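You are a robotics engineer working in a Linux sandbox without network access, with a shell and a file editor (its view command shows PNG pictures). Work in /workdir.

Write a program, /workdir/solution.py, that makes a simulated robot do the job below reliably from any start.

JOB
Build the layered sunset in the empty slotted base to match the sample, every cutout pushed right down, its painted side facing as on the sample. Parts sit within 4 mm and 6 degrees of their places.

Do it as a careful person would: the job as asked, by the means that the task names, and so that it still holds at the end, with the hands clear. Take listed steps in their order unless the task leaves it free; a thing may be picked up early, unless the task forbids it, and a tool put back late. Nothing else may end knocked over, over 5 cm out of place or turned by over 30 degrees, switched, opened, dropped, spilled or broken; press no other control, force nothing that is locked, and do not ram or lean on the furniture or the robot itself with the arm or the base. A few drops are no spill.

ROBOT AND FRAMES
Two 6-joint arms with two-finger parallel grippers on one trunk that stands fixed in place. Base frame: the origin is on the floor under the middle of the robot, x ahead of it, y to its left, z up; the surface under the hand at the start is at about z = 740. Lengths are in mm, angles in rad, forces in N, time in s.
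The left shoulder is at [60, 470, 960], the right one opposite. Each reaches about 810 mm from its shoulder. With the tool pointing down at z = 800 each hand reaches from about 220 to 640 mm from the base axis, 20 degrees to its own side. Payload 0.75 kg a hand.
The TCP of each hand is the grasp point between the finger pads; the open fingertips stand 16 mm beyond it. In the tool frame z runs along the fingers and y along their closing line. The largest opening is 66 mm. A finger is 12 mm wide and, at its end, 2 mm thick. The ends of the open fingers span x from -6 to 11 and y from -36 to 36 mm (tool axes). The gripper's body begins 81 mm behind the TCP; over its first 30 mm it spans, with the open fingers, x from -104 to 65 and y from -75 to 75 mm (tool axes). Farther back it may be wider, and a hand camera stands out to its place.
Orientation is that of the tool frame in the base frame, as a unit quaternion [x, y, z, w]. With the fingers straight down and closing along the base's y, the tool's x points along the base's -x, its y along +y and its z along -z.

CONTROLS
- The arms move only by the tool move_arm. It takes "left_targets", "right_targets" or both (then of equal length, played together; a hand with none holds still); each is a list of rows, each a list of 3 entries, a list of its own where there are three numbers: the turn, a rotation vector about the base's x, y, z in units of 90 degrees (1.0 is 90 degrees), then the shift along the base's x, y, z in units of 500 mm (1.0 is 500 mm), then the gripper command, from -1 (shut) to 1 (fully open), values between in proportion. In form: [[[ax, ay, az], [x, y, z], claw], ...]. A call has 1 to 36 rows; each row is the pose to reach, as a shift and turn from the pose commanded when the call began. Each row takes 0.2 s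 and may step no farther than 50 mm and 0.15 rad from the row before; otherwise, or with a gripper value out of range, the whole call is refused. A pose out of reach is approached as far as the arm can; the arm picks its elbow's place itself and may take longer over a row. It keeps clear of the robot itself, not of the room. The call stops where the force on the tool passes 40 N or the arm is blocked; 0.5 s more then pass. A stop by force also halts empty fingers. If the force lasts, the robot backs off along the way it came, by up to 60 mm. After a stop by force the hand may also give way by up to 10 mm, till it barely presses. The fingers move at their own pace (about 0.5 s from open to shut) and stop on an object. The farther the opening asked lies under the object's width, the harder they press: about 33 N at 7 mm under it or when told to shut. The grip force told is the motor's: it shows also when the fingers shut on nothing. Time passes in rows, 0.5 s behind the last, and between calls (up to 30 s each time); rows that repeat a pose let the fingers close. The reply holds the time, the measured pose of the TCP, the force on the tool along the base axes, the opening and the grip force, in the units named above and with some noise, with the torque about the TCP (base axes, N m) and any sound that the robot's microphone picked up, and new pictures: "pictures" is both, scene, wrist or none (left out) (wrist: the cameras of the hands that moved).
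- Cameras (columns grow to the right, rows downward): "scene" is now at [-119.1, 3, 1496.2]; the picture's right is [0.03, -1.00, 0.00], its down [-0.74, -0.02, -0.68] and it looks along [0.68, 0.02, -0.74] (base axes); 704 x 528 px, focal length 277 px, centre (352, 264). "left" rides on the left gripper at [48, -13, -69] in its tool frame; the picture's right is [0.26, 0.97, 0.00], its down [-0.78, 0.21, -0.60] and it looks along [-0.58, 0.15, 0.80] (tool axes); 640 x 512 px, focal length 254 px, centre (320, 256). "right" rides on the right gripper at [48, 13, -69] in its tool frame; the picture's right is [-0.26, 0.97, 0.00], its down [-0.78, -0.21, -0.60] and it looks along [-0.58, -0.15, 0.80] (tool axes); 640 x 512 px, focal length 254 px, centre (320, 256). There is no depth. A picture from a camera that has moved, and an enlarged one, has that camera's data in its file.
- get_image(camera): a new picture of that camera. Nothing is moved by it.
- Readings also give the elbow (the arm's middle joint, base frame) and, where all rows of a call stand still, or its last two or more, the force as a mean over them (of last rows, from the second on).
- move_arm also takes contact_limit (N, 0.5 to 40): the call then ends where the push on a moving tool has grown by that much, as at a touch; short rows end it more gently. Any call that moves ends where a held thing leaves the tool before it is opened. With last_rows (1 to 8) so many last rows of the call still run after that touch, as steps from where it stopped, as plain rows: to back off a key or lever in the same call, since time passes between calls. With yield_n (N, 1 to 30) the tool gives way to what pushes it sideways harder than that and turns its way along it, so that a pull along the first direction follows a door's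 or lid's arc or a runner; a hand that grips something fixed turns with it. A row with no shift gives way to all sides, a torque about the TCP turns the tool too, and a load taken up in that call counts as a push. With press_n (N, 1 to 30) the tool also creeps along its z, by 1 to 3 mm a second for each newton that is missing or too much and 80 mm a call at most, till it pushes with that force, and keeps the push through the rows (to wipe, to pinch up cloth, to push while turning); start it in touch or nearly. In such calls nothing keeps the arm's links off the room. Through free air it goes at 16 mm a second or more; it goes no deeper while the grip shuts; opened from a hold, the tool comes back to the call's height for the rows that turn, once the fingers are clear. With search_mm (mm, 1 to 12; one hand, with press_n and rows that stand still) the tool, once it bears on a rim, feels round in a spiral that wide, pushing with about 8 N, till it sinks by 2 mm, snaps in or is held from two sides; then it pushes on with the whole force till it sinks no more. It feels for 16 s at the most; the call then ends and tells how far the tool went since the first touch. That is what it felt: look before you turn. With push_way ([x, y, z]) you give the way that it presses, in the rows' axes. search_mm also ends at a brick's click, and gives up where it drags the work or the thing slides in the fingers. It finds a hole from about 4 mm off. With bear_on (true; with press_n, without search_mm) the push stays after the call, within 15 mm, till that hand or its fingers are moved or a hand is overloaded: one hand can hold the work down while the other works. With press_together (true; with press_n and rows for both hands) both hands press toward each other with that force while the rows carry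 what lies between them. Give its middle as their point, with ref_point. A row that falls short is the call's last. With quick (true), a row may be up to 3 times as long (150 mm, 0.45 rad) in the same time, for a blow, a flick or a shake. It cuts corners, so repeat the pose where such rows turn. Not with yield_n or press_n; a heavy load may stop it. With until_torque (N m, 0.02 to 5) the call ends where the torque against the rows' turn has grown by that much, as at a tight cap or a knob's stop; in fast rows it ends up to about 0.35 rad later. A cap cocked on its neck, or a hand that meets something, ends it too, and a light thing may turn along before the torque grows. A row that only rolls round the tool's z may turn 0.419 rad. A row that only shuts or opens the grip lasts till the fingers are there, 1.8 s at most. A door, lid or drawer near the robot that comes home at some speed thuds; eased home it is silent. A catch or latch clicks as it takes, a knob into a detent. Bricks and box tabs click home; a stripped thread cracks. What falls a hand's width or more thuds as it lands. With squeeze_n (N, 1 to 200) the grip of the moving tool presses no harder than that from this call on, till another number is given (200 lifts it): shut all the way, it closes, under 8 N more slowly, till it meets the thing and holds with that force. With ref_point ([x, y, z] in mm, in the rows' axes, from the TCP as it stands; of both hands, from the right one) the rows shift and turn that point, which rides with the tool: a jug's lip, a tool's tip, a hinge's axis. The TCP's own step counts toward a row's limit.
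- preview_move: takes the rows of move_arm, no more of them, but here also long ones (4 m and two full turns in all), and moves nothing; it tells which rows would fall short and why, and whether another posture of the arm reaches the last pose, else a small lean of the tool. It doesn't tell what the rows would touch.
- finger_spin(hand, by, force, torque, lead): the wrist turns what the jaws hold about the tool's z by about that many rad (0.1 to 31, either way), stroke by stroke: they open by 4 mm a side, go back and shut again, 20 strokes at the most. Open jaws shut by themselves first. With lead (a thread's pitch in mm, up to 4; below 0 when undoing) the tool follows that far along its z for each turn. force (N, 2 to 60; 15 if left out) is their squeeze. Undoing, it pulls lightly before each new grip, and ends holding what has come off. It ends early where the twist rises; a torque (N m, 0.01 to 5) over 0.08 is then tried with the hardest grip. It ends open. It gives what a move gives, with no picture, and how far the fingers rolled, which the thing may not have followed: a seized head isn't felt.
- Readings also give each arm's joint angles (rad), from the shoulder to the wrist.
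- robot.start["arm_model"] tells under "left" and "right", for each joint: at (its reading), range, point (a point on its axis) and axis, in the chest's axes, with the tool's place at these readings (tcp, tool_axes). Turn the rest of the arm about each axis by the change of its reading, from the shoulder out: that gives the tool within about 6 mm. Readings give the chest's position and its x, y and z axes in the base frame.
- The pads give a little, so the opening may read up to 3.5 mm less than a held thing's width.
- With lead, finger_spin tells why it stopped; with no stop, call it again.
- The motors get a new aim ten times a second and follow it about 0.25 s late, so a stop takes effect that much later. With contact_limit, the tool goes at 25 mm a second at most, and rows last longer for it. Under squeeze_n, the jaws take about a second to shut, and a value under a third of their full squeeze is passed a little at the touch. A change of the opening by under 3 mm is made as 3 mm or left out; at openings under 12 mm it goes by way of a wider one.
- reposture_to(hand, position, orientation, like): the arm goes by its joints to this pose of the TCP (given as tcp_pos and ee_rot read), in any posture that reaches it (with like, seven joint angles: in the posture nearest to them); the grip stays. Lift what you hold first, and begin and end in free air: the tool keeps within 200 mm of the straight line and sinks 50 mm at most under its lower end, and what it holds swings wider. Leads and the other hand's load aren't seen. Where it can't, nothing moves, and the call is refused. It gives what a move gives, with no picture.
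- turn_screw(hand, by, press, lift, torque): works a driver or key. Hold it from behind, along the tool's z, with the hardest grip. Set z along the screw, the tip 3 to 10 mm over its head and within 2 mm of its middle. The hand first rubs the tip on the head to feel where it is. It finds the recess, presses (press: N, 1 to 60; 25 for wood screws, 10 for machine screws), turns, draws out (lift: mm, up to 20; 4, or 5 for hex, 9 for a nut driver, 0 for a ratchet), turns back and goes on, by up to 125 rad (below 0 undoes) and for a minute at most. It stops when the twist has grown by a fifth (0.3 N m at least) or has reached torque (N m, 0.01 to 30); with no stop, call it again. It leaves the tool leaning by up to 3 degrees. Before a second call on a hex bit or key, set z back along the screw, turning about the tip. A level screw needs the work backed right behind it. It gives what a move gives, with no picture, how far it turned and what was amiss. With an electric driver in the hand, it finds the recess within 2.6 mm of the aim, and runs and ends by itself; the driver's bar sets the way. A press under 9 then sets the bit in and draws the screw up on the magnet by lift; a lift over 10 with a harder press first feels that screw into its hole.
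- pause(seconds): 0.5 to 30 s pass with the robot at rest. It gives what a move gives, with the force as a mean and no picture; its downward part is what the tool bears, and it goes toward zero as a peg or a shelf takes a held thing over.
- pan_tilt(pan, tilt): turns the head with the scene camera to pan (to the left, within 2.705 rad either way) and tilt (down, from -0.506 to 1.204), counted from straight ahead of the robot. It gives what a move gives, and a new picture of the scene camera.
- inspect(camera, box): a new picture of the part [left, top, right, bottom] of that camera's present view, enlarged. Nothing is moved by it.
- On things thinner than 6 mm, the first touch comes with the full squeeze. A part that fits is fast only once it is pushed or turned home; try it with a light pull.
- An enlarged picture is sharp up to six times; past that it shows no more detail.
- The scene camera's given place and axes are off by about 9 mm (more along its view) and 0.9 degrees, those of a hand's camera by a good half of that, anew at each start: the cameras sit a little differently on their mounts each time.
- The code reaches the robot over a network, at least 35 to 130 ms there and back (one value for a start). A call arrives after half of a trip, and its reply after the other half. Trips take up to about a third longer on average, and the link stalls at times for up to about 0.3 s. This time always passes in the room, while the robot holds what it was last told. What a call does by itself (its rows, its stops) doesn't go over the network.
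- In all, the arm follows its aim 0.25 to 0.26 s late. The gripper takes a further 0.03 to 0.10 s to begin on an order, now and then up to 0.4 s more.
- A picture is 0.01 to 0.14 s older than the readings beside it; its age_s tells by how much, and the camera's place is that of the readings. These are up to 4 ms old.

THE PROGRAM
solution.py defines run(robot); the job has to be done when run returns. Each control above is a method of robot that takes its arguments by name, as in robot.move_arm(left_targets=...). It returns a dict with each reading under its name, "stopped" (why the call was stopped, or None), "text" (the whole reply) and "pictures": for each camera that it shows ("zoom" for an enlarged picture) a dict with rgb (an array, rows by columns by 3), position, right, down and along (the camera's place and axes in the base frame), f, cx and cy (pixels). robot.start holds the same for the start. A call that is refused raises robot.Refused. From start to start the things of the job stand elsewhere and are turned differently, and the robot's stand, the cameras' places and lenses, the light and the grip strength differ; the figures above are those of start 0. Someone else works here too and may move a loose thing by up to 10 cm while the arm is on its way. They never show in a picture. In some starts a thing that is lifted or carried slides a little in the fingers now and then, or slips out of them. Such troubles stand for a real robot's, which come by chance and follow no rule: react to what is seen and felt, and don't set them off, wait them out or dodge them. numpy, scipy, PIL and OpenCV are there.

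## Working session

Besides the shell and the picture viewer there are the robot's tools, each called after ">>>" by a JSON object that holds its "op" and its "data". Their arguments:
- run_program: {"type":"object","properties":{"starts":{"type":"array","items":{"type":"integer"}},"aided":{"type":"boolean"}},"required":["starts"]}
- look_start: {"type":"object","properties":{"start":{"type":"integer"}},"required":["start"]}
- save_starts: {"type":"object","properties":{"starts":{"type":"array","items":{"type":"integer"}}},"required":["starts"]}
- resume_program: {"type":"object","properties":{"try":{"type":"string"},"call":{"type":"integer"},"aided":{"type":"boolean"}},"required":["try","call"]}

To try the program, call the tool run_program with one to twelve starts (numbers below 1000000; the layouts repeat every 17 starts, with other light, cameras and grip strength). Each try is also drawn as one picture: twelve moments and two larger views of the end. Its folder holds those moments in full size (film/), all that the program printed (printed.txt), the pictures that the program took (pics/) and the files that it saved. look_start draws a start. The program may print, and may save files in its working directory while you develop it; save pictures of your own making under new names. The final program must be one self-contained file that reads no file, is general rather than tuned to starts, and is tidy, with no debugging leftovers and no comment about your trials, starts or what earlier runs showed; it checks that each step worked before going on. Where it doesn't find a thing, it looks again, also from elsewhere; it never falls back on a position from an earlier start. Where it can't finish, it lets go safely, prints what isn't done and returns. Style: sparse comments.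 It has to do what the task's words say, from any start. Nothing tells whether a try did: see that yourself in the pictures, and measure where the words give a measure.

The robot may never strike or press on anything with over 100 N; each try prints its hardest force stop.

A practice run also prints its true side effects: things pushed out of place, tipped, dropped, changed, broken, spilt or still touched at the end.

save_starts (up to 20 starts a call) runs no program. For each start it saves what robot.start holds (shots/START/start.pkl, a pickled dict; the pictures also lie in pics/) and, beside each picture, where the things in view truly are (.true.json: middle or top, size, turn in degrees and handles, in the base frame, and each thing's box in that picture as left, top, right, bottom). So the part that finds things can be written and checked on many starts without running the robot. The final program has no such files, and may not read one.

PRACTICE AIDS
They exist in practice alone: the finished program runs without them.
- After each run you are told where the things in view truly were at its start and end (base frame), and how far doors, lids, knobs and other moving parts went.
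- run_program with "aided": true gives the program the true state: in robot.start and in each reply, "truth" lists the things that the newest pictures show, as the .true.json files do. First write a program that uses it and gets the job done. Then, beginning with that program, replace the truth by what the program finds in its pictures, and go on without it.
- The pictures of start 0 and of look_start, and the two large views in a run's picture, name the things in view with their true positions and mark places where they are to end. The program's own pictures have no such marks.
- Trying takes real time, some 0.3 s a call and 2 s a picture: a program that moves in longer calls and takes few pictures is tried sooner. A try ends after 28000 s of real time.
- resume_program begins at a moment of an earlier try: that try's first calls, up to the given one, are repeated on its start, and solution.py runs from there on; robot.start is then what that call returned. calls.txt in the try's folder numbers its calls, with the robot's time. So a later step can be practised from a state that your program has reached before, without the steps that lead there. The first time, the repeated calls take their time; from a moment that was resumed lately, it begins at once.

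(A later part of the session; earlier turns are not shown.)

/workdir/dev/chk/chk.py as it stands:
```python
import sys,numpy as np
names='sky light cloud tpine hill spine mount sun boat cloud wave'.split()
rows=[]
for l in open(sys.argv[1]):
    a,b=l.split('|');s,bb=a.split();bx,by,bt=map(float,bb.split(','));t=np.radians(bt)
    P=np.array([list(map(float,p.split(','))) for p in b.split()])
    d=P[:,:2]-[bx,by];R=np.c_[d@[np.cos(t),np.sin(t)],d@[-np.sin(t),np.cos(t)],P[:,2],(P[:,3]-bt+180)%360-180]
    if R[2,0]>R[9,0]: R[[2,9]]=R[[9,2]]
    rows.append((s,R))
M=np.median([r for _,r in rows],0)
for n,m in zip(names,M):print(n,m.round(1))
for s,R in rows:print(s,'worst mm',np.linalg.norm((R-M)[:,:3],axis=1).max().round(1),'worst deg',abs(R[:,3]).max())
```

>>> {"op": "run_program", "data": {"starts": [500,501,502,503,504,505,506,507,508,509,510,511]}}

```text
start 500: the program ran to its end; ended at 662 s after 256 calls; force stops 0; side effects: none; picture: runs/050_start500/film.png
truly, at the start (base frame, mm): slotted base middle [398.0, 38.0, 752.0], turned -126.0 degrees; sky panel middle [380.0, 405.0, 828.0], turned -78.0 degrees; lighthouse cutout middle [306.0, 486.0, 793.0], turned -78.0 degrees; cloud cutout middle [324.0, 403.0, 804.0], turned -78.0 degrees; tall pine cutout middle [345.0, 310.0, 791.0], turned -78.0 degrees; hill cutout middle [261.0, 436.0, 773.0], turned -78.0 degrees; short pine cutout middle [290.0, 304.0, 779.0], turned -78.0 degrees; mountain cutout middle [399.0, -259.0, 788.0], turned -64.0 degrees; sun cutout middle [310.0, -202.0, 804.0], turned -64.0 degrees; sailboat cutout middle [350.0, -283.0, 788.0], turned -64.0 degrees; cloud cutout middle [389.0, -364.0, 804.0], turned -64.0 degrees; wave cutout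 middle [300.0, -307.0, 763.0], turned -64.0 degrees; drying block middle [327.0, 394.0, 750.0], turned -78.0 degrees; drying block middle [350.0, -283.0, 750.0], turned -64.0 degrees; glued sunset sample middle [687.0, 39.0, 862.0], turned -83.0 degrees
truly, at the end (base frame, mm): slotted base middle [326.0, 40.0, 752.0], turned -114.0 degrees; sky panel middle [377.0, 18.0, 832.0], turned -114.0 degrees; lighthouse cutout middle [263.0, -33.0, 797.0], turned -114.0 degrees; cloud cutout middle [379.0, 92.0, 808.0], turned -114.0 degrees; tall pine cutout middle [314.0, 153.0, 795.0], turned -113.0 degrees; hill cutout middle [327.0, 112.0, 777.0], turned -114.0 degrees; short pine cutout middle [293.0, 105.0, 783.0], turned -114.0 degrees; mountain cutout middle [326.0, 40.0, 792.0], turned -114.0 degrees; sun cutout middle [352.0, 29.0, 808.0], turned -114.0 degrees; sailboat cutout middle [290.0, 27.0, 792.0], turned -114.0 degrees; cloud cutout middle [324.0, -33.0, 808.0], turned -114.0 degrees; wave cutout middle [254.0, 15.0, 767.0], turned -114.0 degrees; drying block middle [326.0, 394.0, 750.0], turned -78.0 degrees; drying block middle [349.0, -283.0, 750.0], turned -64.0 degrees
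Looking again: the hill has slipped from the fingers
The sunset is built.

start 501: the program ran to its end; ended at 628 s after 240 calls; force stops 0; side effects: none; picture: runs/050_start501/film.png
truly, at the start (base frame, mm): slotted base middle [529.0, -12.0, 752.0], turned 92.0 degrees; sky panel middle [561.0, 302.0, 828.0], turned -87.0 degrees; lighthouse cutout middle [502.0, 394.0, 793.0], turned -87.0 degrees; cloud cutout middle [506.0, 309.0, 804.0], turned -87.0 degrees; tall pine cutout middle [510.0, 214.0, 791.0], turned -87.0 degrees; hill cutout middle [449.0, 352.0, 773.0], turned -87.0 degrees; short pine cutout middle [455.0, 217.0, 779.0], turned -87.0 degrees; mountain cutout middle [467.0, -337.0, 788.0], turned -73.0 degrees; sun cutout middle [387.0, -267.0, 804.0], turned -73.0 degrees; sailboat cutout middle [414.0, -353.0, 788.0], turned -73.0 degrees; cloud cutout middle [441.0, -439.0, 804.0], turned -73.0 degrees; wave cutout middle [362.0, -370.0, 763.0], turned -73.0 degrees; drying block middle [414.0, -353.0, 750.0], turned -73.0 degrees; drying block middle [506.0, 299.0, 750.0], turned -87.0 degrees
truly, at the end (base frame, mm): slotted base middle [289.0, 20.0, 752.0], turned 86.0 degrees; sky panel middle [233.0, 24.0, 832.0], turned 86.0 degrees; lighthouse cutout middle [323.0, 110.0, 797.0], turned 86.0 degrees; cloud cutout middle [265.0, 90.0, 808.0], turned 86.0 degrees; tall pine cutout middle [339.0, -81.0, 795.0], turned 87.0 degrees; hill cutout middle [313.0, -47.0, 777.0], turned 86.0 degrees; short pine cutout middle [342.0, -29.0, 783.0], turned 86.0 degrees; mountain cutout middle [289.0, 19.0, 792.0], turned 87.0 degrees; sun cutout middle [261.0, 21.0, 808.0], turned 86.0 degrees; sailboat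 cutout middle [318.0, 44.0, 792.0], turned 86.0 degrees; cloud cutout middle [257.0, -47.0, 808.0], turned 86.0 degrees; wave cutout middle [348.0, 68.0, 767.0], turned 86.0 degrees; drying block middle [414.0, -353.0, 750.0], turned -73.0 degrees
The sunset is built.

start 502: the program ran to its end; ended at 578 s after 220 calls; force stops 0; side effects: none; picture: runs/050_start502/film.png
truly, at the start (base frame, mm): slotted base middle [448.0, -5.0, 752.0], turned 36.0 degrees; sky panel middle [366.0, 308.0, 828.0], turned -97.0 degrees; lighthouse cutout middle [323.0, 409.0, 793.0], turned -97.0 degrees; cloud cutout middle [313.0, 325.0, 804.0], turned -97.0 degrees; tall pine cutout middle [301.0, 230.0, 791.0], turned -97.0 degrees; hill cutout middle [263.0, 376.0, 773.0], turned -97.0 degrees; short pine cutout middle [247.0, 242.0, 779.0], turned -97.0 degrees; mountain cutout middle [457.0, -286.0, 788.0], turned -74.0 degrees; sun cutout middle [379.0, -215.0, 804.0], turned -74.0 degrees; sailboat cutout middle [404.0, -301.0, 788.0], turned -74.0 degrees; cloud cutout middle [430.0, -388.0, 804.0], turned -74.0 degrees; wave cutout middle [351.0, -317.0, 763.0], turned -74.0 degrees; drying block middle [311.0, 315.0, 750.0], turned -97.0 degrees; drying block middle [404.0, -301.0, 750.0], turned -74.0 degrees; glued sunset sample middle [713.0, -30.0, 862.0], turned -96.0 degrees
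truly, at the end (base frame, mm): slotted base middle [315.0, 26.0, 752.0], turned 65.0 degrees; sky panel middle [265.0, 51.0, 832.0], turned 65.0 degrees; lighthouse cutout middle [380.0, 98.0, 797.0], turned 65.0 degrees; cloud cutout middle [319.0, 100.0, 808.0], turned 65.0 degrees; tall pine cutout middle [325.0, -86.0, 795.0], turned 65.0 degrees; hill cutout middle [313.0, -45.0, 777.0], turned 65.0 degrees; short pine cutout middle [347.0, -39.0, 783.0], turned 65.0 degrees; mountain cutout middle [315.0, 26.0, 792.0], turned 65.0 degrees; sun cutout middle [290.0, 38.0, 808.0], turned 65.0 degrees; sailboat cutout middle [352.0, 38.0, 792.0], turned 65.0 degrees; cloud cutout middle [261.0, -23.0, 808.0], turned 65.0 degrees; wave cutout middle [388.0, 49.0, 767.0], turned 65.0 degrees; drying block middle [311.0, 315.0, 750.0], turned -97.0 degrees; drying block middle [403.0, -302.0, 750.0], turned -73.0 degrees
The sunset is built.

start 503: the program ran to its end; ended at 523 s after 213 calls; force stops 0; side effects: none; picture: runs/050_start503/film.png
truly, at the start (base frame, mm): slotted base middle [427.0, -1.0, 752.0], turned -37.0 degrees; sky panel middle [341.0, 320.0, 828.0], turned -95.0 degrees; lighthouse cutout middle [294.0, 419.0, 793.0], turned -95.0 degrees; cloud cutout middle [287.0, 335.0, 804.0], turned -95.0 degrees; tall pine cutout middle [279.0, 240.0, 791.0], turned -95.0 degrees; hill cutout middle [236.0, 384.0, 773.0], turned -95.0 degrees; short pine cutout middle [225.0, 250.0, 779.0], turned -95.0 degrees; mountain cutout middle [437.0, -347.0, 788.0], turned -110.0 degrees; sun cutout middle [416.0, -244.0, 804.0], turned -110.0 degrees; sailboat cutout middle [385.0, -328.0, 788.0], turned -110.0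 degrees; cloud cutout middle [355.0, -413.0, 804.0], turned -110.0 degrees; wave cutout middle [334.0, -310.0, 763.0], turned -110.0 degrees; drying block middle [286.0, 325.0, 750.0], turned -95.0 degrees; drying block middle [385.0, -328.0, 750.0], turned -110.0 degrees
truly, at the end (base frame, mm): slotted base middle [308.0, -47.0, 752.0], turned -67.0 degrees; sky panel middle [360.0, -25.0, 832.0], turned -67.0 degrees; lighthouse cutout middle [318.0, -142.0, 797.0], turned -67.0 degrees; cloud cutout middle [308.0, 27.0, 808.0], turned -67.0 degrees; tall pine cutout middle [219.0, 22.0, 795.0], turned -67.0 degrees; hill cutout middle [257.0, 4.0, 777.0], turned -67.0 degrees; short pine cutout middle [239.0, -26.0, 783.0], turned -67.0 degrees; mountain cutout middle [309.0, -47.0, 792.0], turned -67.0 degrees; sun cutout middle [334.0, -36.0, 808.0], turned -67.0 degrees; sailboat cutout middle [293.0, -82.0, 792.0], turned -67.0 degrees; cloud cutout middle [361.0, -99.0, 808.0], turned -67.0 degrees; wave cutout middle [277.0, -117.0, 767.0], turned -67.0 degrees; drying block middle [283.0, 325.0, 750.0], turned -95.0 degrees; drying block middle [385.0, -329.0, 750.0], turned -110.0 degrees
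The sunset is built.

start 504: the program ran to its end; ended at 683 s after 262 calls; force stops 0; side effects: none; picture: runs/050_start504/film.png
truly, at the start (base frame, mm): slotted base middle [369.0, 66.0, 752.0], turned 90.0 degrees; sky panel middle [421.0, 416.0, 828.0], turned -84.0 degrees; lighthouse cutout middle [356.0, 505.0, 793.0], turned -84.0 degrees; cloud cutout middle [365.0, 421.0, 804.0], turned -84.0 degrees; tall pine cutout middle [375.0, 326.0, 791.0], turned -84.0 degrees; hill cutout middle [306.0, 460.0, 773.0], turned -84.0 degrees; short pine cutout middle [319.0, 325.0, 779.0], turned -84.0 degrees; mountain cutout middle [537.0, -248.0, 788.0], turned -109.0 degrees; sun cutout middle [515.0, -145.0, 804.0], turned -109.0 degrees; sailboat cutout middle [485.0, -230.0, 788.0], turned -109.0 degrees; cloud cutout middle [456.0, -315.0, 804.0], turned -109.0 degrees; wave cutout middle [434.0, -211.0, 763.0], turned -109.0 degrees; drying block middle [366.0, 411.0, 750.0], turned -84.0 degrees; glued sunset sample middle [593.0, 166.0, 862.0], turned -70.0 degrees; drying block middle [485.0, -230.0, 750.0], turned -109.0 degrees
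truly, at the end (base frame, mm): slotted base middle [272.0, -38.0, 752.0], turned 93.0 degrees; sky panel middle [216.0, -40.0, 832.0], turned 93.0 degrees; lighthouse cutout middle [296.0, 56.0, 797.0], turned 93.0 degrees; cloud cutout middle [241.0, 29.0, 808.0], turned 93.0 degrees; tall pine cutout middle [333.0, -133.0, 795.0], turned 93.0 degrees; hill cutout middle [303.0, -102.0, 777.0], turned 93.0 degrees; short pine cutout middle [330.0, -81.0, 783.0], turned 93.0 degrees; mountain cutout middle [272.0, -38.0, 792.0], turned 93.0 degrees; sun cutout middle [244.0, -39.0, 808.0], turned 93.0 degrees; sailboat cutout middle [299.0, -11.0, 792.0], turned 93.0 degrees; cloud cutout middle [248.0, -108.0, 808.0], turned 93.0 degrees; wave cutout middle [326.0, 16.0, 767.0], turned 93.0 degrees; drying block middle [364.0, 411.0, 750.0], turned -84.0 degrees
The sunset is built.

start 505: the program ran to its end; ended at 525 s after 210 calls; force stops 0; side effects: none; picture: runs/050_start505/film.png
truly, at the start (base frame, mm): slotted base middle [345.0, 44.0, 752.0], turned -170.0 degrees; sky panel middle [363.0, 348.0, 828.0], turned -73.0 degrees; lighthouse cutout middle [282.0, 423.0, 793.0], turned -73.0 degrees; cloud cutout middle [307.0, 341.0, 804.0], turned -73.0 degrees; tall pine cutout middle [335.0, 250.0, 791.0], turned -73.0 degrees; hill cutout middle [242.0, 368.0, 773.0], turned -73.0 degrees; short pine cutout middle [281.0, 239.0, 779.0], turned -73.0 degrees; mountain cutout middle [476.0, -299.0, 788.0], turned -106.0 degrees; sun cutout middle [449.0, -197.0, 804.0], turned -106.0 degrees; sailboat cutout middle [424.0, -283.0, 788.0], turned -106.0 degrees; cloud cutout middle [399.0, -370.0, 804.0], turned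 -106.0 degrees; wave cutout middle [371.0, -268.0, 763.0], turned -106.0 degrees; drying block middle [310.0, 332.0, 750.0], turned -73.0 degrees; glued sunset sample middle [631.0, 139.0, 862.0], turned -102.0 degrees; drying block middle [424.0, -283.0, 750.0], turned -106.0 degrees
truly, at the end (base frame, mm): slotted base middle [345.0, 44.0, 752.0], turned -170.0 degrees; sky panel middle [354.0, -11.0, 832.0], turned -170.0 degrees; lighthouse cutout middle [249.0, 55.0, 797.0], turned -169.0 degrees; cloud cutout middle [416.0, 28.0, 808.0], turned -169.0 degrees; tall pine cutout middle [430.0, 117.0, 795.0], turned -170.0 degrees; hill cutout middle [404.0, 83.0, 777.0], turned -170.0 degrees; short pine cutout middle [379.0, 107.0, 783.0], turned -170.0 degrees; mountain cutout middle [344.0, 43.0, 792.0], turned -170.0 degrees; sun cutout middle [349.0, 16.0, 808.0], turned -170.0 degrees; sailboat cutout middle [314.0, 66.0, 792.0], turned -170.0 degrees; cloud cutout middle [282.0, 4.0, 808.0], turned -170.0 degrees; wave cutout middle [283.0, 89.0, 767.0], turned -170.0 degrees; drying block middle [310.0, 332.0, 750.0], turned -73.0 degrees; drying block middle [423.0, -284.0, 750.0], turned -106.0 degrees
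The sunset is built.

start 506: the program ran to its end; ended at 598 s after 243 calls; force stops 0; side effects: none; picture: runs/050_start506/film.png
truly, at the start (base frame, mm): slotted base middle [430.0, 125.0, 752.0], turned 176.0 degrees; sky panel middle [441.0, 447.0, 828.0], turned -64.0 degrees; lighthouse cutout middle [349.0, 508.0, 793.0], turned -64.0 degrees; cloud cutout middle [387.0, 432.0, 804.0], turned -64.0 degrees; tall pine cutout middle [429.0, 347.0, 791.0], turned -64.0 degrees; hill cutout middle [318.0, 448.0, 773.0], turned -64.0 degrees; short pine cutout middle [377.0, 327.0, 779.0], turned -64.0 degrees; mountain cutout middle [443.0, -106.0, 788.0], turned -66.0 degrees; sun cutout middle [357.0, -46.0, 804.0], turned -66.0 degrees; sailboat cutout middle [393.0, -128.0, 788.0], turned -66.0 degrees; cloud cutout middle [429.0, -210.0, 804.0], turned -66.0 degrees; wave cutout middle [343.0, -150.0, 763.0], turned -66.0 degrees; drying block middle [393.0, -128.0, 750.0], turned -66.0 degrees; drying block middle [391.0, 423.0, 750.0], turned -64.0 degrees; glued sunset sample middle [736.0, 80.0, 862.0], turned -81.0 degrees
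truly, at the end (base frame, mm): slotted base middle [327.0, 128.0, 752.0], turned -171.0 degrees; sky panel middle [335.0, 72.0, 832.0], turned -171.0 degrees; lighthouse cutout middle [232.0, 142.0, 797.0], turned -171.0 degrees; cloud cutout middle [398.0, 111.0, 808.0], turned -171.0 degrees; tall pine cutout middle [415.0, 198.0, 795.0], turned -171.0 degrees; hill cutout middle [387.0, 166.0, 777.0], turned -171.0 degrees; short pine cutout middle [364.0, 190.0, 783.0], turned -171.0 degrees; mountain cutout middle [327.0, 128.0, 792.0], turned -171.0 degrees; sun cutout middle [331.0, 100.0, 808.0], turned -171.0 degrees; sailboat cutout middle [297.0, 152.0, 792.0], turned -171.0 degrees; cloud cutout middle [263.0, 90.0, 808.0], turned -171.0 degrees; wave cutout middle [267.0, 175.0, 767.0], turned -171.0 degrees; drying block middle [390.0, 426.0, 750.0], turned -64.0 degrees
The sunset is built.

start 507: the program ran to its end; ended at 632 s after 282 calls; force stops 0; side effects: none; picture: runs/050_start507/film.png
truly, at the start (base frame, mm): slotted base middle [497.0, 16.0, 752.0], turned 175.0 degrees; sky panel middle [478.0, 305.0, 828.0], turned -94.0 degrees; lighthouse cutout middle [430.0, 404.0, 793.0], turned -94.0 degrees; cloud cutout middle [424.0, 319.0, 804.0], turned -94.0 degrees; tall pine cutout middle [417.0, 224.0, 791.0], turned -94.0 degrees; hill cutout middle [373.0, 368.0, 773.0], turned -94.0 degrees; short pine cutout middle [363.0, 233.0, 779.0], turned -94.0 degrees; mountain cutout middle [671.0, -331.0, 788.0], turned -94.0 degrees; sun cutout middle [622.0, -237.0, 804.0], turned -94.0 degrees; sailboat cutout middle [616.0, -327.0, 788.0], turned -94.0 degrees; cloud cutout middle [611.0, -417.0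, 804.0], turned -94.0 degrees; wave cutout middle [561.0, -324.0, 763.0], turned -94.0 degrees; drying block middle [423.0, 309.0, 750.0], turned -94.0 degrees; drying block middle [616.0, -327.0, 750.0], turned -94.0 degrees
truly, at the end (base frame, mm): slotted base middle [384.0, 66.0, 752.0], turned -163.0 degrees; sky panel middle [400.0, 13.0, 832.0], turned -163.0 degrees; lighthouse cutout middle [288.0, 66.0, 797.0], turned -163.0 degrees; cloud cutout middle [457.0, 59.0, 808.0], turned -163.0 degrees; tall pine cutout middle [462.0, 149.0, 795.0], turned -163.0 degrees; hill cutout middle [439.0, 112.0, 777.0], turned -163.0 degrees; short pine cutout middle [412.0, 133.0, 783.0], turned -163.0 degrees; mountain cutout middle [384.0, 66.0, 792.0], turned -163.0 degrees; sun cutout middle [392.0, 39.0, 808.0], turned -163.0 degrees; sailboat cutout middle [351.0, 85.0, 792.0], turned -163.0 degrees; cloud cutout middle [327.0, 19.0, 808.0], turned -163.0 degrees; wave cutout middle [318.0, 104.0, 767.0], turned -163.0 degrees; drying block middle [423.0, 310.0, 750.0], turned -94.0 degrees
The sunset is built.

start 508: the program ran to its end; ended at 548 s after 222 calls; force stops 0; side effects: none; picture: runs/050_start508/film.png
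truly, at the start (base frame, mm): slotted base middle [442.0, 127.0, 752.0], turned -57.0 degrees; sky panel middle [486.0, 445.0, 828.0], turned -92.0 degrees; lighthouse cutout middle [434.0, 542.0, 793.0], turned -92.0 degrees; cloud cutout middle [431.0, 457.0, 804.0], turned -92.0 degrees; tall pine cutout middle [427.0, 362.0, 791.0], turned -92.0 degrees; hill cutout middle [378.0, 504.0, 773.0], turned -92.0 degrees; short pine cutout middle [372.0, 370.0, 779.0], turned -92.0 degrees; mountain cutout middle [346.0, -210.0, 788.0], turned -80.0 degrees; sun cutout middle [276.0, -131.0, 804.0], turned -80.0 degrees; sailboat cutout middle [292.0, -220.0, 788.0], turned -80.0 degrees; cloud cutout middle [307.0, -309.0, 804.0], turned -80.0 degrees; wave cutout middle [238.0, -230.0, 763.0], turned -80.0 degrees; drying block middle [292.0, -220.0, 750.0], turned -80.0 degrees; drying block middle [431.0, 447.0, 750.0], turned -92.0 degrees; glued sunset sample middle [699.0, 54.0, 862.0], turned -84.0 degrees
truly, at the end (base frame, mm): slotted base middle [295.0, 74.0, 752.0], turned -81.0 degrees; sky panel middle [350.0, 82.0, 832.0], turned -81.0 degrees; lighthouse cutout middle [281.0, -22.0, 797.0], turned -81.0 degrees; cloud cutout middle [312.0, 145.0, 808.0], turned -81.0 degrees; tall pine cutout middle [225.0, 162.0, 795.0], turned -81.0 degrees; hill cutout middle [257.0, 135.0, 777.0], turned -81.0 degrees; short pine cutout middle [233.0, 111.0, 783.0], turned -81.0 degrees; mountain cutout middle [295.0, 73.0, 792.0], turned -81.0 degrees; sun cutout middle [323.0, 78.0, 808.0], turned -81.0 degrees; sailboat cutout middle [271.0, 43.0, 792.0], turned -81.0 degrees; cloud cutout middle [333.0, 10.0, 808.0], turned -82.0 degrees; wave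 cutout middle [248.0, 13.0, 767.0], turned -81.0 degrees; drying block middle [428.0, 447.0, 750.0], turned -93.0 degrees; drying block middle [291.0, -221.0, 750.0], turned -80.0 degrees
The sunset is built.

start 509: the program ran to its end; ended at 561 s after 233 calls; force stops 0; side effects: none; picture: runs/050_start509/film.png
truly, at the start (base frame, mm): slotted base middle [352.0, -26.0, 752.0], turned -154.0 degrees; sky panel middle [460.0, 293.0, 828.0], turned -90.0 degrees; lighthouse cutout middle [405.0, 388.0, 793.0], turned -90.0 degrees; cloud cutout middle [405.0, 303.0, 804.0], turned -90.0 degrees; tall pine cutout middle [406.0, 208.0, 791.0], turned -90.0 degrees; hill cutout middle [350.0, 348.0, 773.0], turned -90.0 degrees; short pine cutout middle [351.0, 213.0, 779.0], turned -90.0 degrees; mountain cutout middle [383.0, -305.0, 788.0], turned -66.0 degrees; sun cutout middle [297.0, -245.0, 804.0], turned -66.0 degrees; sailboat cutout middle [333.0, -327.0, 788.0], turned -66.0 degrees; cloud cutout middle [369.0, -410.0, 804.0], turned -66.0 degrees; wave cutout middle [283.0, -349.0, 763.0], turned -66.0 degrees; drying block middle [405.0, 293.0, 750.0], turned -90.0 degrees; drying block middle [333.0, -327.0, 750.0], turned -66.0 degrees
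truly, at the end (base frame, mm): slotted base middle [318.0, 11.0, 752.0], turned -125.0 degrees; sky panel middle [364.0, -21.0, 832.0], turned -125.0 degrees; lighthouse cutout middle [242.0, -48.0, 797.0], turned -126.0 degrees; cloud cutout middle [381.0, 50.0, 808.0], turned -125.0 degrees; tall pine cutout middle [330.0, 124.0, 795.0], turned -125.0 degrees; hill cutout middle [334.0, 81.0, 777.0], turned -125.0 degrees; short pine cutout middle [300.0, 81.0, 783.0], turned -125.0 degrees; mountain cutout middle [318.0, 10.0, 792.0], turned -125.0 degrees; sun cutout middle [342.0, -5.0, 808.0], turned -125.0 degrees; sailboat cutout middle [281.0, 6.0, 792.0], turned -126.0 degrees; cloud cutout middle [302.0, -61.0, 808.0], turned -126.0 degrees; wave cutout middle [243.0, 0.0, 767.0], turned -125.0 degrees; drying block middle [332.0, -328.0, 750.0], turned -66.0 degrees; drying block middle [403.0, 293.0, 750.0], turned -90.0 degrees
The sunset is built.

start 510: the program ran to its end; ended at 677 s after 315 calls; force stops 1, the hardest at 40 N; side effects: none; picture: runs/050_start510/film.png
truly, at the start (base frame, mm): slotted base middle [442.0, -63.0, 752.0], turned -15.0 degrees; sky panel middle [484.0, 275.0, 828.0], turned -96.0 degrees; lighthouse cutout middle [439.0, 375.0, 793.0], turned -96.0 degrees; cloud cutout middle [430.0, 291.0, 804.0], turned -96.0 degrees; tall pine cutout middle [420.0, 196.0, 791.0], turned -96.0 degrees; hill cutout middle [380.0, 341.0, 773.0], turned -96.0 degrees; short pine cutout middle [366.0, 207.0, 779.0], turned -96.0 degrees; mountain cutout middle [550.0, -345.0, 788.0], turned -87.0 degrees; sun cutout middle [490.0, -258.0, 804.0], turned -87.0 degrees; sailboat cutout middle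 [495.0, -348.0, 788.0], turned -87.0 degrees; cloud cutout middle [499.0, -437.0, 804.0], turned -87.0 degrees; wave cutout middle [440.0, -350.0, 763.0], turned -87.0 degrees; drying block middle [429.0, 281.0, 750.0], turned -96.0 degrees; drying block middle [495.0, -348.0, 750.0], turned -87.0 degrees
truly, at the end (base frame, mm): slotted base middle [344.0, -49.0, 752.0], turned -48.0 degrees; sky panel middle [385.0, -12.0, 832.0], turned -48.0 degrees; lighthouse cutout middle [385.0, -137.0, 797.0], turned -48.0 degrees; cloud cutout middle [319.0, 20.0, 808.0], turned -47.0 degrees; tall pine cutout middle [236.0, -14.0, 795.0], turned -48.0 degrees; hill cutout middle [279.0, -19.0, 777.0], turned -48.0 degrees; short pine cutout middle [272.0, -53.0, 783.0], turned -48.0 degrees; mountain cutout middle [344.0, -50.0, 792.0], turned -48.0 degrees; sun cutout middle [365.0, -31.0, 808.0], turned -48.0 degrees; sailboat cutout middle [340.0, -88.0, 792.0], turned -48.0 degrees; cloud cutout middle [410.0, -81.0, 808.0], turned -48.0 degrees; wave cutout middle [337.0, -126.0, 767.0], turned -48.0 degrees; drying block middle [428.0, 281.0, 750.0], turned -96.0 degrees
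Looking again: a move was stopped: stopped in row 3 (right hand): the force on the tool passed its limit at 40 N (the readings are from after the stop); the commanded pose is now the measured one
The sunset is built.

start 511: the program ran to its end; ended at 500 s after 204 calls; force stops 0; side effects: none; picture: runs/050_start511/film.png
truly, at the start (base frame, mm): slotted base middle [420.0, 88.0, 752.0], turned -95.0 degrees; sky panel middle [520.0, 398.0, 828.0], turned -94.0 degrees; lighthouse cutout middle [471.0, 496.0, 793.0], turned -94.0 degrees; cloud cutout middle [465.0, 411.0, 804.0], turned -94.0 degrees; tall pine cutout middle [459.0, 317.0, 791.0], turned -94.0 degrees; hill cutout middle [414.0, 460.0, 773.0], turned -94.0 degrees; short pine cutout middle [405.0, 325.0, 779.0], turned -94.0 degrees; mountain cutout middle [526.0, -243.0, 788.0], turned -108.0 degrees; sun cutout middle [501.0, -141.0, 804.0], turned -108.0 degrees; sailboat cutout middle [473.0, -227.0, 788.0], turned -108.0 degrees; cloud cutout middle [446.0, -312.0, 804.0], turned -108.0 degrees; wave cutout middle [421.0, -210.0, 763.0], turned -108.0 degrees; drying block middle [465.0, 401.0, 750.0], turned -94.0 degrees; drying block middle [473.0, -227.0, 750.0], turned -108.0 degrees; glued sunset sample middle [710.0, 12.0, 862.0], turned -80.0 degrees
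truly, at the end (base frame, mm): slotted base middle [420.0, 88.0, 752.0], turned -95.0 degrees; sky panel middle [476.0, 83.0, 832.0], turned -95.0 degrees; lighthouse cutout middle [383.0, 0.0, 797.0], turned -95.0 degrees; cloud cutout middle [454.0, 154.0, 808.0], turned -95.0 degrees; tall pine cutout middle [374.0, 192.0, 795.0], turned -95.0 degrees; hill cutout middle [398.0, 157.0, 777.0], turned -95.0 degrees; short pine cutout middle [369.0, 140.0, 783.0], turned -95.0 degrees; mountain cutout middle [420.0, 88.0, 792.0], turned -95.0 degrees; sun cutout middle [448.0, 85.0, 808.0], turned -96.0 degrees; sailboat cutout middle [390.0, 65.0, 792.0], turned -96.0 degrees; cloud cutout middle [441.0, 18.0, 808.0], turned -95.0 degrees; wave cutout middle [359.0, 42.0, 767.0], turned -96.0 degrees; drying block middle [464.0, 402.0, 750.0], turned -94.0 degrees
The sunset is built.
```

```bash
cd /workdir/dev/chk; cat > r050.txt <<'E'
500 326,40,-114 | 377,18,832,-114 263,-33,797,-114 379,92,808,-114 314,153,795,-113 327,112,777,-114 293,105,783,-114 326,40,792,-114 352,29,808,-114 290,27,792,-114 324,-33,808,-114 254,15,767,-114
501 289,20,86 | 233,24,832,86 323,110,797,86 265,90,808,86 339,-81,795,87 313,-47,777,86 342,-29,783,86 289,19,792,87 261,21,808,86 318,44,792,86 257,-47,808,86 348,68,767,86
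502 315,26,65 | 265,51,832,65 380,98,797,65 319,100,808,65 325,-86,795,65 313,-45,777,65 347,-39,783,65 315,26,792,65 290,38,808,65 352,38,792,65 261,-23,808,65 388,49,767,65
503 308,-47,-67 | 360,-25,832,-67 318,-142,797,-67 308,27,808,-67 219,22,795,-67 257,4,777,-67 239,-26,783,-67 309,-47,792,-67 334,-36,808,-67 293,-82,792,-67 361,-99,808,-67 277,-117,767,-67
504 272,-38,93 | 216,-40,832,93 296,56,797,93 241,29,808,93 333,-133,795,93 303,-102,777,93 330,-81,783,93 272,-38,792,93 244,-39,808,93 299,-11,792,93 248,-108,808,93 326,16,767,93
505 345,44,-170 | 354,-11,832,-170 249,55,797,-169 416,28,808,-169 430,117,795,-170 404,83,777,-170 379,107,783,-170 344,43,792,-170 349,16,808,-170 314,66,792,-170 282,4,808,-170 283,89,767,-170
506 327,128,-171 | 335,72,832,-171 232,142,797,-171 398,111,808,-171 415,198,795,-171 387,166,777,-171 364,190,783,-171 327,128,792,-171 331,100,808,-171 297,152,792,-171 263,90,808,-171 267,175,767,-171
507 384,66,-163 | 400,13,832,-163 288,66,797,-163 457,59,808,-163 462,149,795,-163 439,112,777,-163 412,133,783,-163 384,66,792,-163 392,39,808,-163 351,85,792,-163 327,19,808,-163 318,104,767,-163
508 295,74,-81 | 350,82,832,-81 281,-22,797,-81 312,145,808,-81 225,162,795,-81 257,135,777,-81 233,111,783,-81 295,73,792,-81 323,78,808,-81 271,43,792,-81 333,10,808,-82 248,13,767,-81
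509 318,11,-125 | 364,-21,832,-125 242,-48,797,-126 381,50,808,-125 330,124,795,-125 334,81,777,-125 300,81,783,-125 318,10,792,-125 342,-5,808,-125 281,6,792,-126 302,-61,808,-126 243,0,767,-125
510 344,-49,-48 | 385,-12,832,-48 385,-137,797,-48 319,20,808,-47 236,-14,795,-48 279,-19,777,-48 272,-53,783,-48 344,-50,792,-48 365,-31,808,-48 340,-88,792,-48 410,-81,808,-48 337,-126,767,-48
511 420,88,-95 | 476,83,832,-95 383,0,797,-95 454,154,808,-95 374,192,795,-95 398,157,777,-95 369,140,783,-95 420,88,792,-95 448,85,808,-96 390,65,792,-96 441,18,808,-95 359,42,767,-96
E
python3 chk.py r050.txt | tr '\n' ';'; echo; cd /workdir/runs/050_start510; grep -n "pan_tilt" calls.txt; awk '{printf "%s:%s:%s ", $1,$2,substr($4,1,1)}' calls.txt | cut -c1-900; echo; ls pics | grep png | tr '\n' ' ' | cut -c1-900
```

```text
sky [1.00e-01 5.60e+01 8.32e+02 0.00e+00];light [ 92.2 -28.4 797.    0. ];cloud [-68.  28. 808.   0.];tpine [-98.2 -56.2 795.    0. ];hill [-65.9 -28.1 777.    0. ];spine [-46.1 -55.8 783.    0. ];mount [  0.   0. 792.   0.];sun [4.00e-01 2.82e+01 8.08e+02 0.00e+00];boat [ 26.2 -27.8 792.    0. ];cloud [ 68.4  27.8 808.    0. ];wave [ 52.  -55.8 767.    0. ];500 worst mm 1.2 worst deg 1.0;501 worst mm 1.3 worst deg 1.0;502 worst mm 1.4 worst deg 0.0;503 worst mm 1.4 worst deg 0.0;504 worst mm 1.3 worst deg 0.0;505 worst mm 2.0 worst deg 1.0;506 worst mm 0.9 worst deg 0.0;507 worst mm 0.8 worst deg 0.0;508 worst mm 1.0 worst deg 1.0;509 worst mm 1.7 worst deg 1.0;510 worst mm 1.2 worst deg 1.0;511 worst mm 1.9 worst deg 1.0;
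3:3 11.6 s pan_tilt
38:38 104.4 s pan_tilt
1:5.1:m 2:10.4:m 3:11.6:p 4:13.1:i 5:14.9:i 6:16.8:i 7:23.5:m 8:24.7:m 9:28.4:m 10:29.6:m 11:32.6:m 12:33.8:m 13:37.5:m 14:38.8:m 15:44.8:m 16:49.3:m 17:50.6:m 18:54.3:m 19:55.6:m 20:58.3:m 21:59.6:m 22:63.3:m 23:64.5:m 24:71.3:m 25:74.2:m 26:75.9:m 27:77.7:m 28:79.4:m 29:81.5:m 30:84.2:m 31:86.9:m 32:89.6:m 33:91.5:m 34:92.7:m 35:93.9:m 36:101.8:m 37:103.2:m 38:104.4:p 39:115.7:m 40:118.6:m 41:120.6:m 42:122.4:m 43:124.5:m 44:129.4:m 45:132.2:m 46:134.1:m 47:135.6:m 48:137.0:m 49:138.4:m 50:139.9:m 51:141.7:m 52:143.5:m 53:145.0:m 54:146.2:m 55:147.9:m 56:157.9:m 57:158.9:m 58:161.8:m 59:164.6:m 60:166.8:m 61:168.6:m 62:170.7:m 63:177.3:m 64:180.2:m 65:182.2:m 66:184.0:m 67:186.0:m 68:186.7:i 69:187.5:m 70:187.9:i 71:189.8:m 72:191.8:m 73:192.5:i 74:193.4:m 75:193.8:i 76:195.6:m 77:196.3:i 78:197.2:m 79:197.7:i 80:199.3:m 81:199.8:i 82:200.6:m 83:201.1:i 84:202.8:m 85:203.3:i 86:204.2:m

000_left.png 000_right.png 000_scene.png 005_scene.png 006_zoom.png 007_zoom.png 008_zoom.png 012_left.png 014_left.png 017_left.png 020_left.png 024_right.png 027_right.png 030_right.png 032_right.png 034_right.png 036_right.png 038_right.png 041_right.png 042_right.png 044_right.png 045_right.png 053_scene.png 054_right.png 056_right.png 057_right.png 060_right.png 061_right.png 063_right.png 070_right.png 071_right.png 075_right.png 079_left.png 080_left.png 081_left.png 084_left.png 085_left.png 087_left.png 089_left.png 090_left.png 091_zoom.png 094_zoom.png 096_left.png 097_zoom.png 099_zoom.png 100_left.png 101_zoom.png 104_zoom.png 105_left.png 106_zoom.png 108_zoom.png 109_left.png 110_zoom.png 112_zoom.png 115_left.png 117_left.png 118_left.png 119_left.png 123_left.png 124_left.png 126_left.png 128_left.png 129_zoom.png 131_left.png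 132_zoom.png 138_left.png 139_zoom.png 141_l
```

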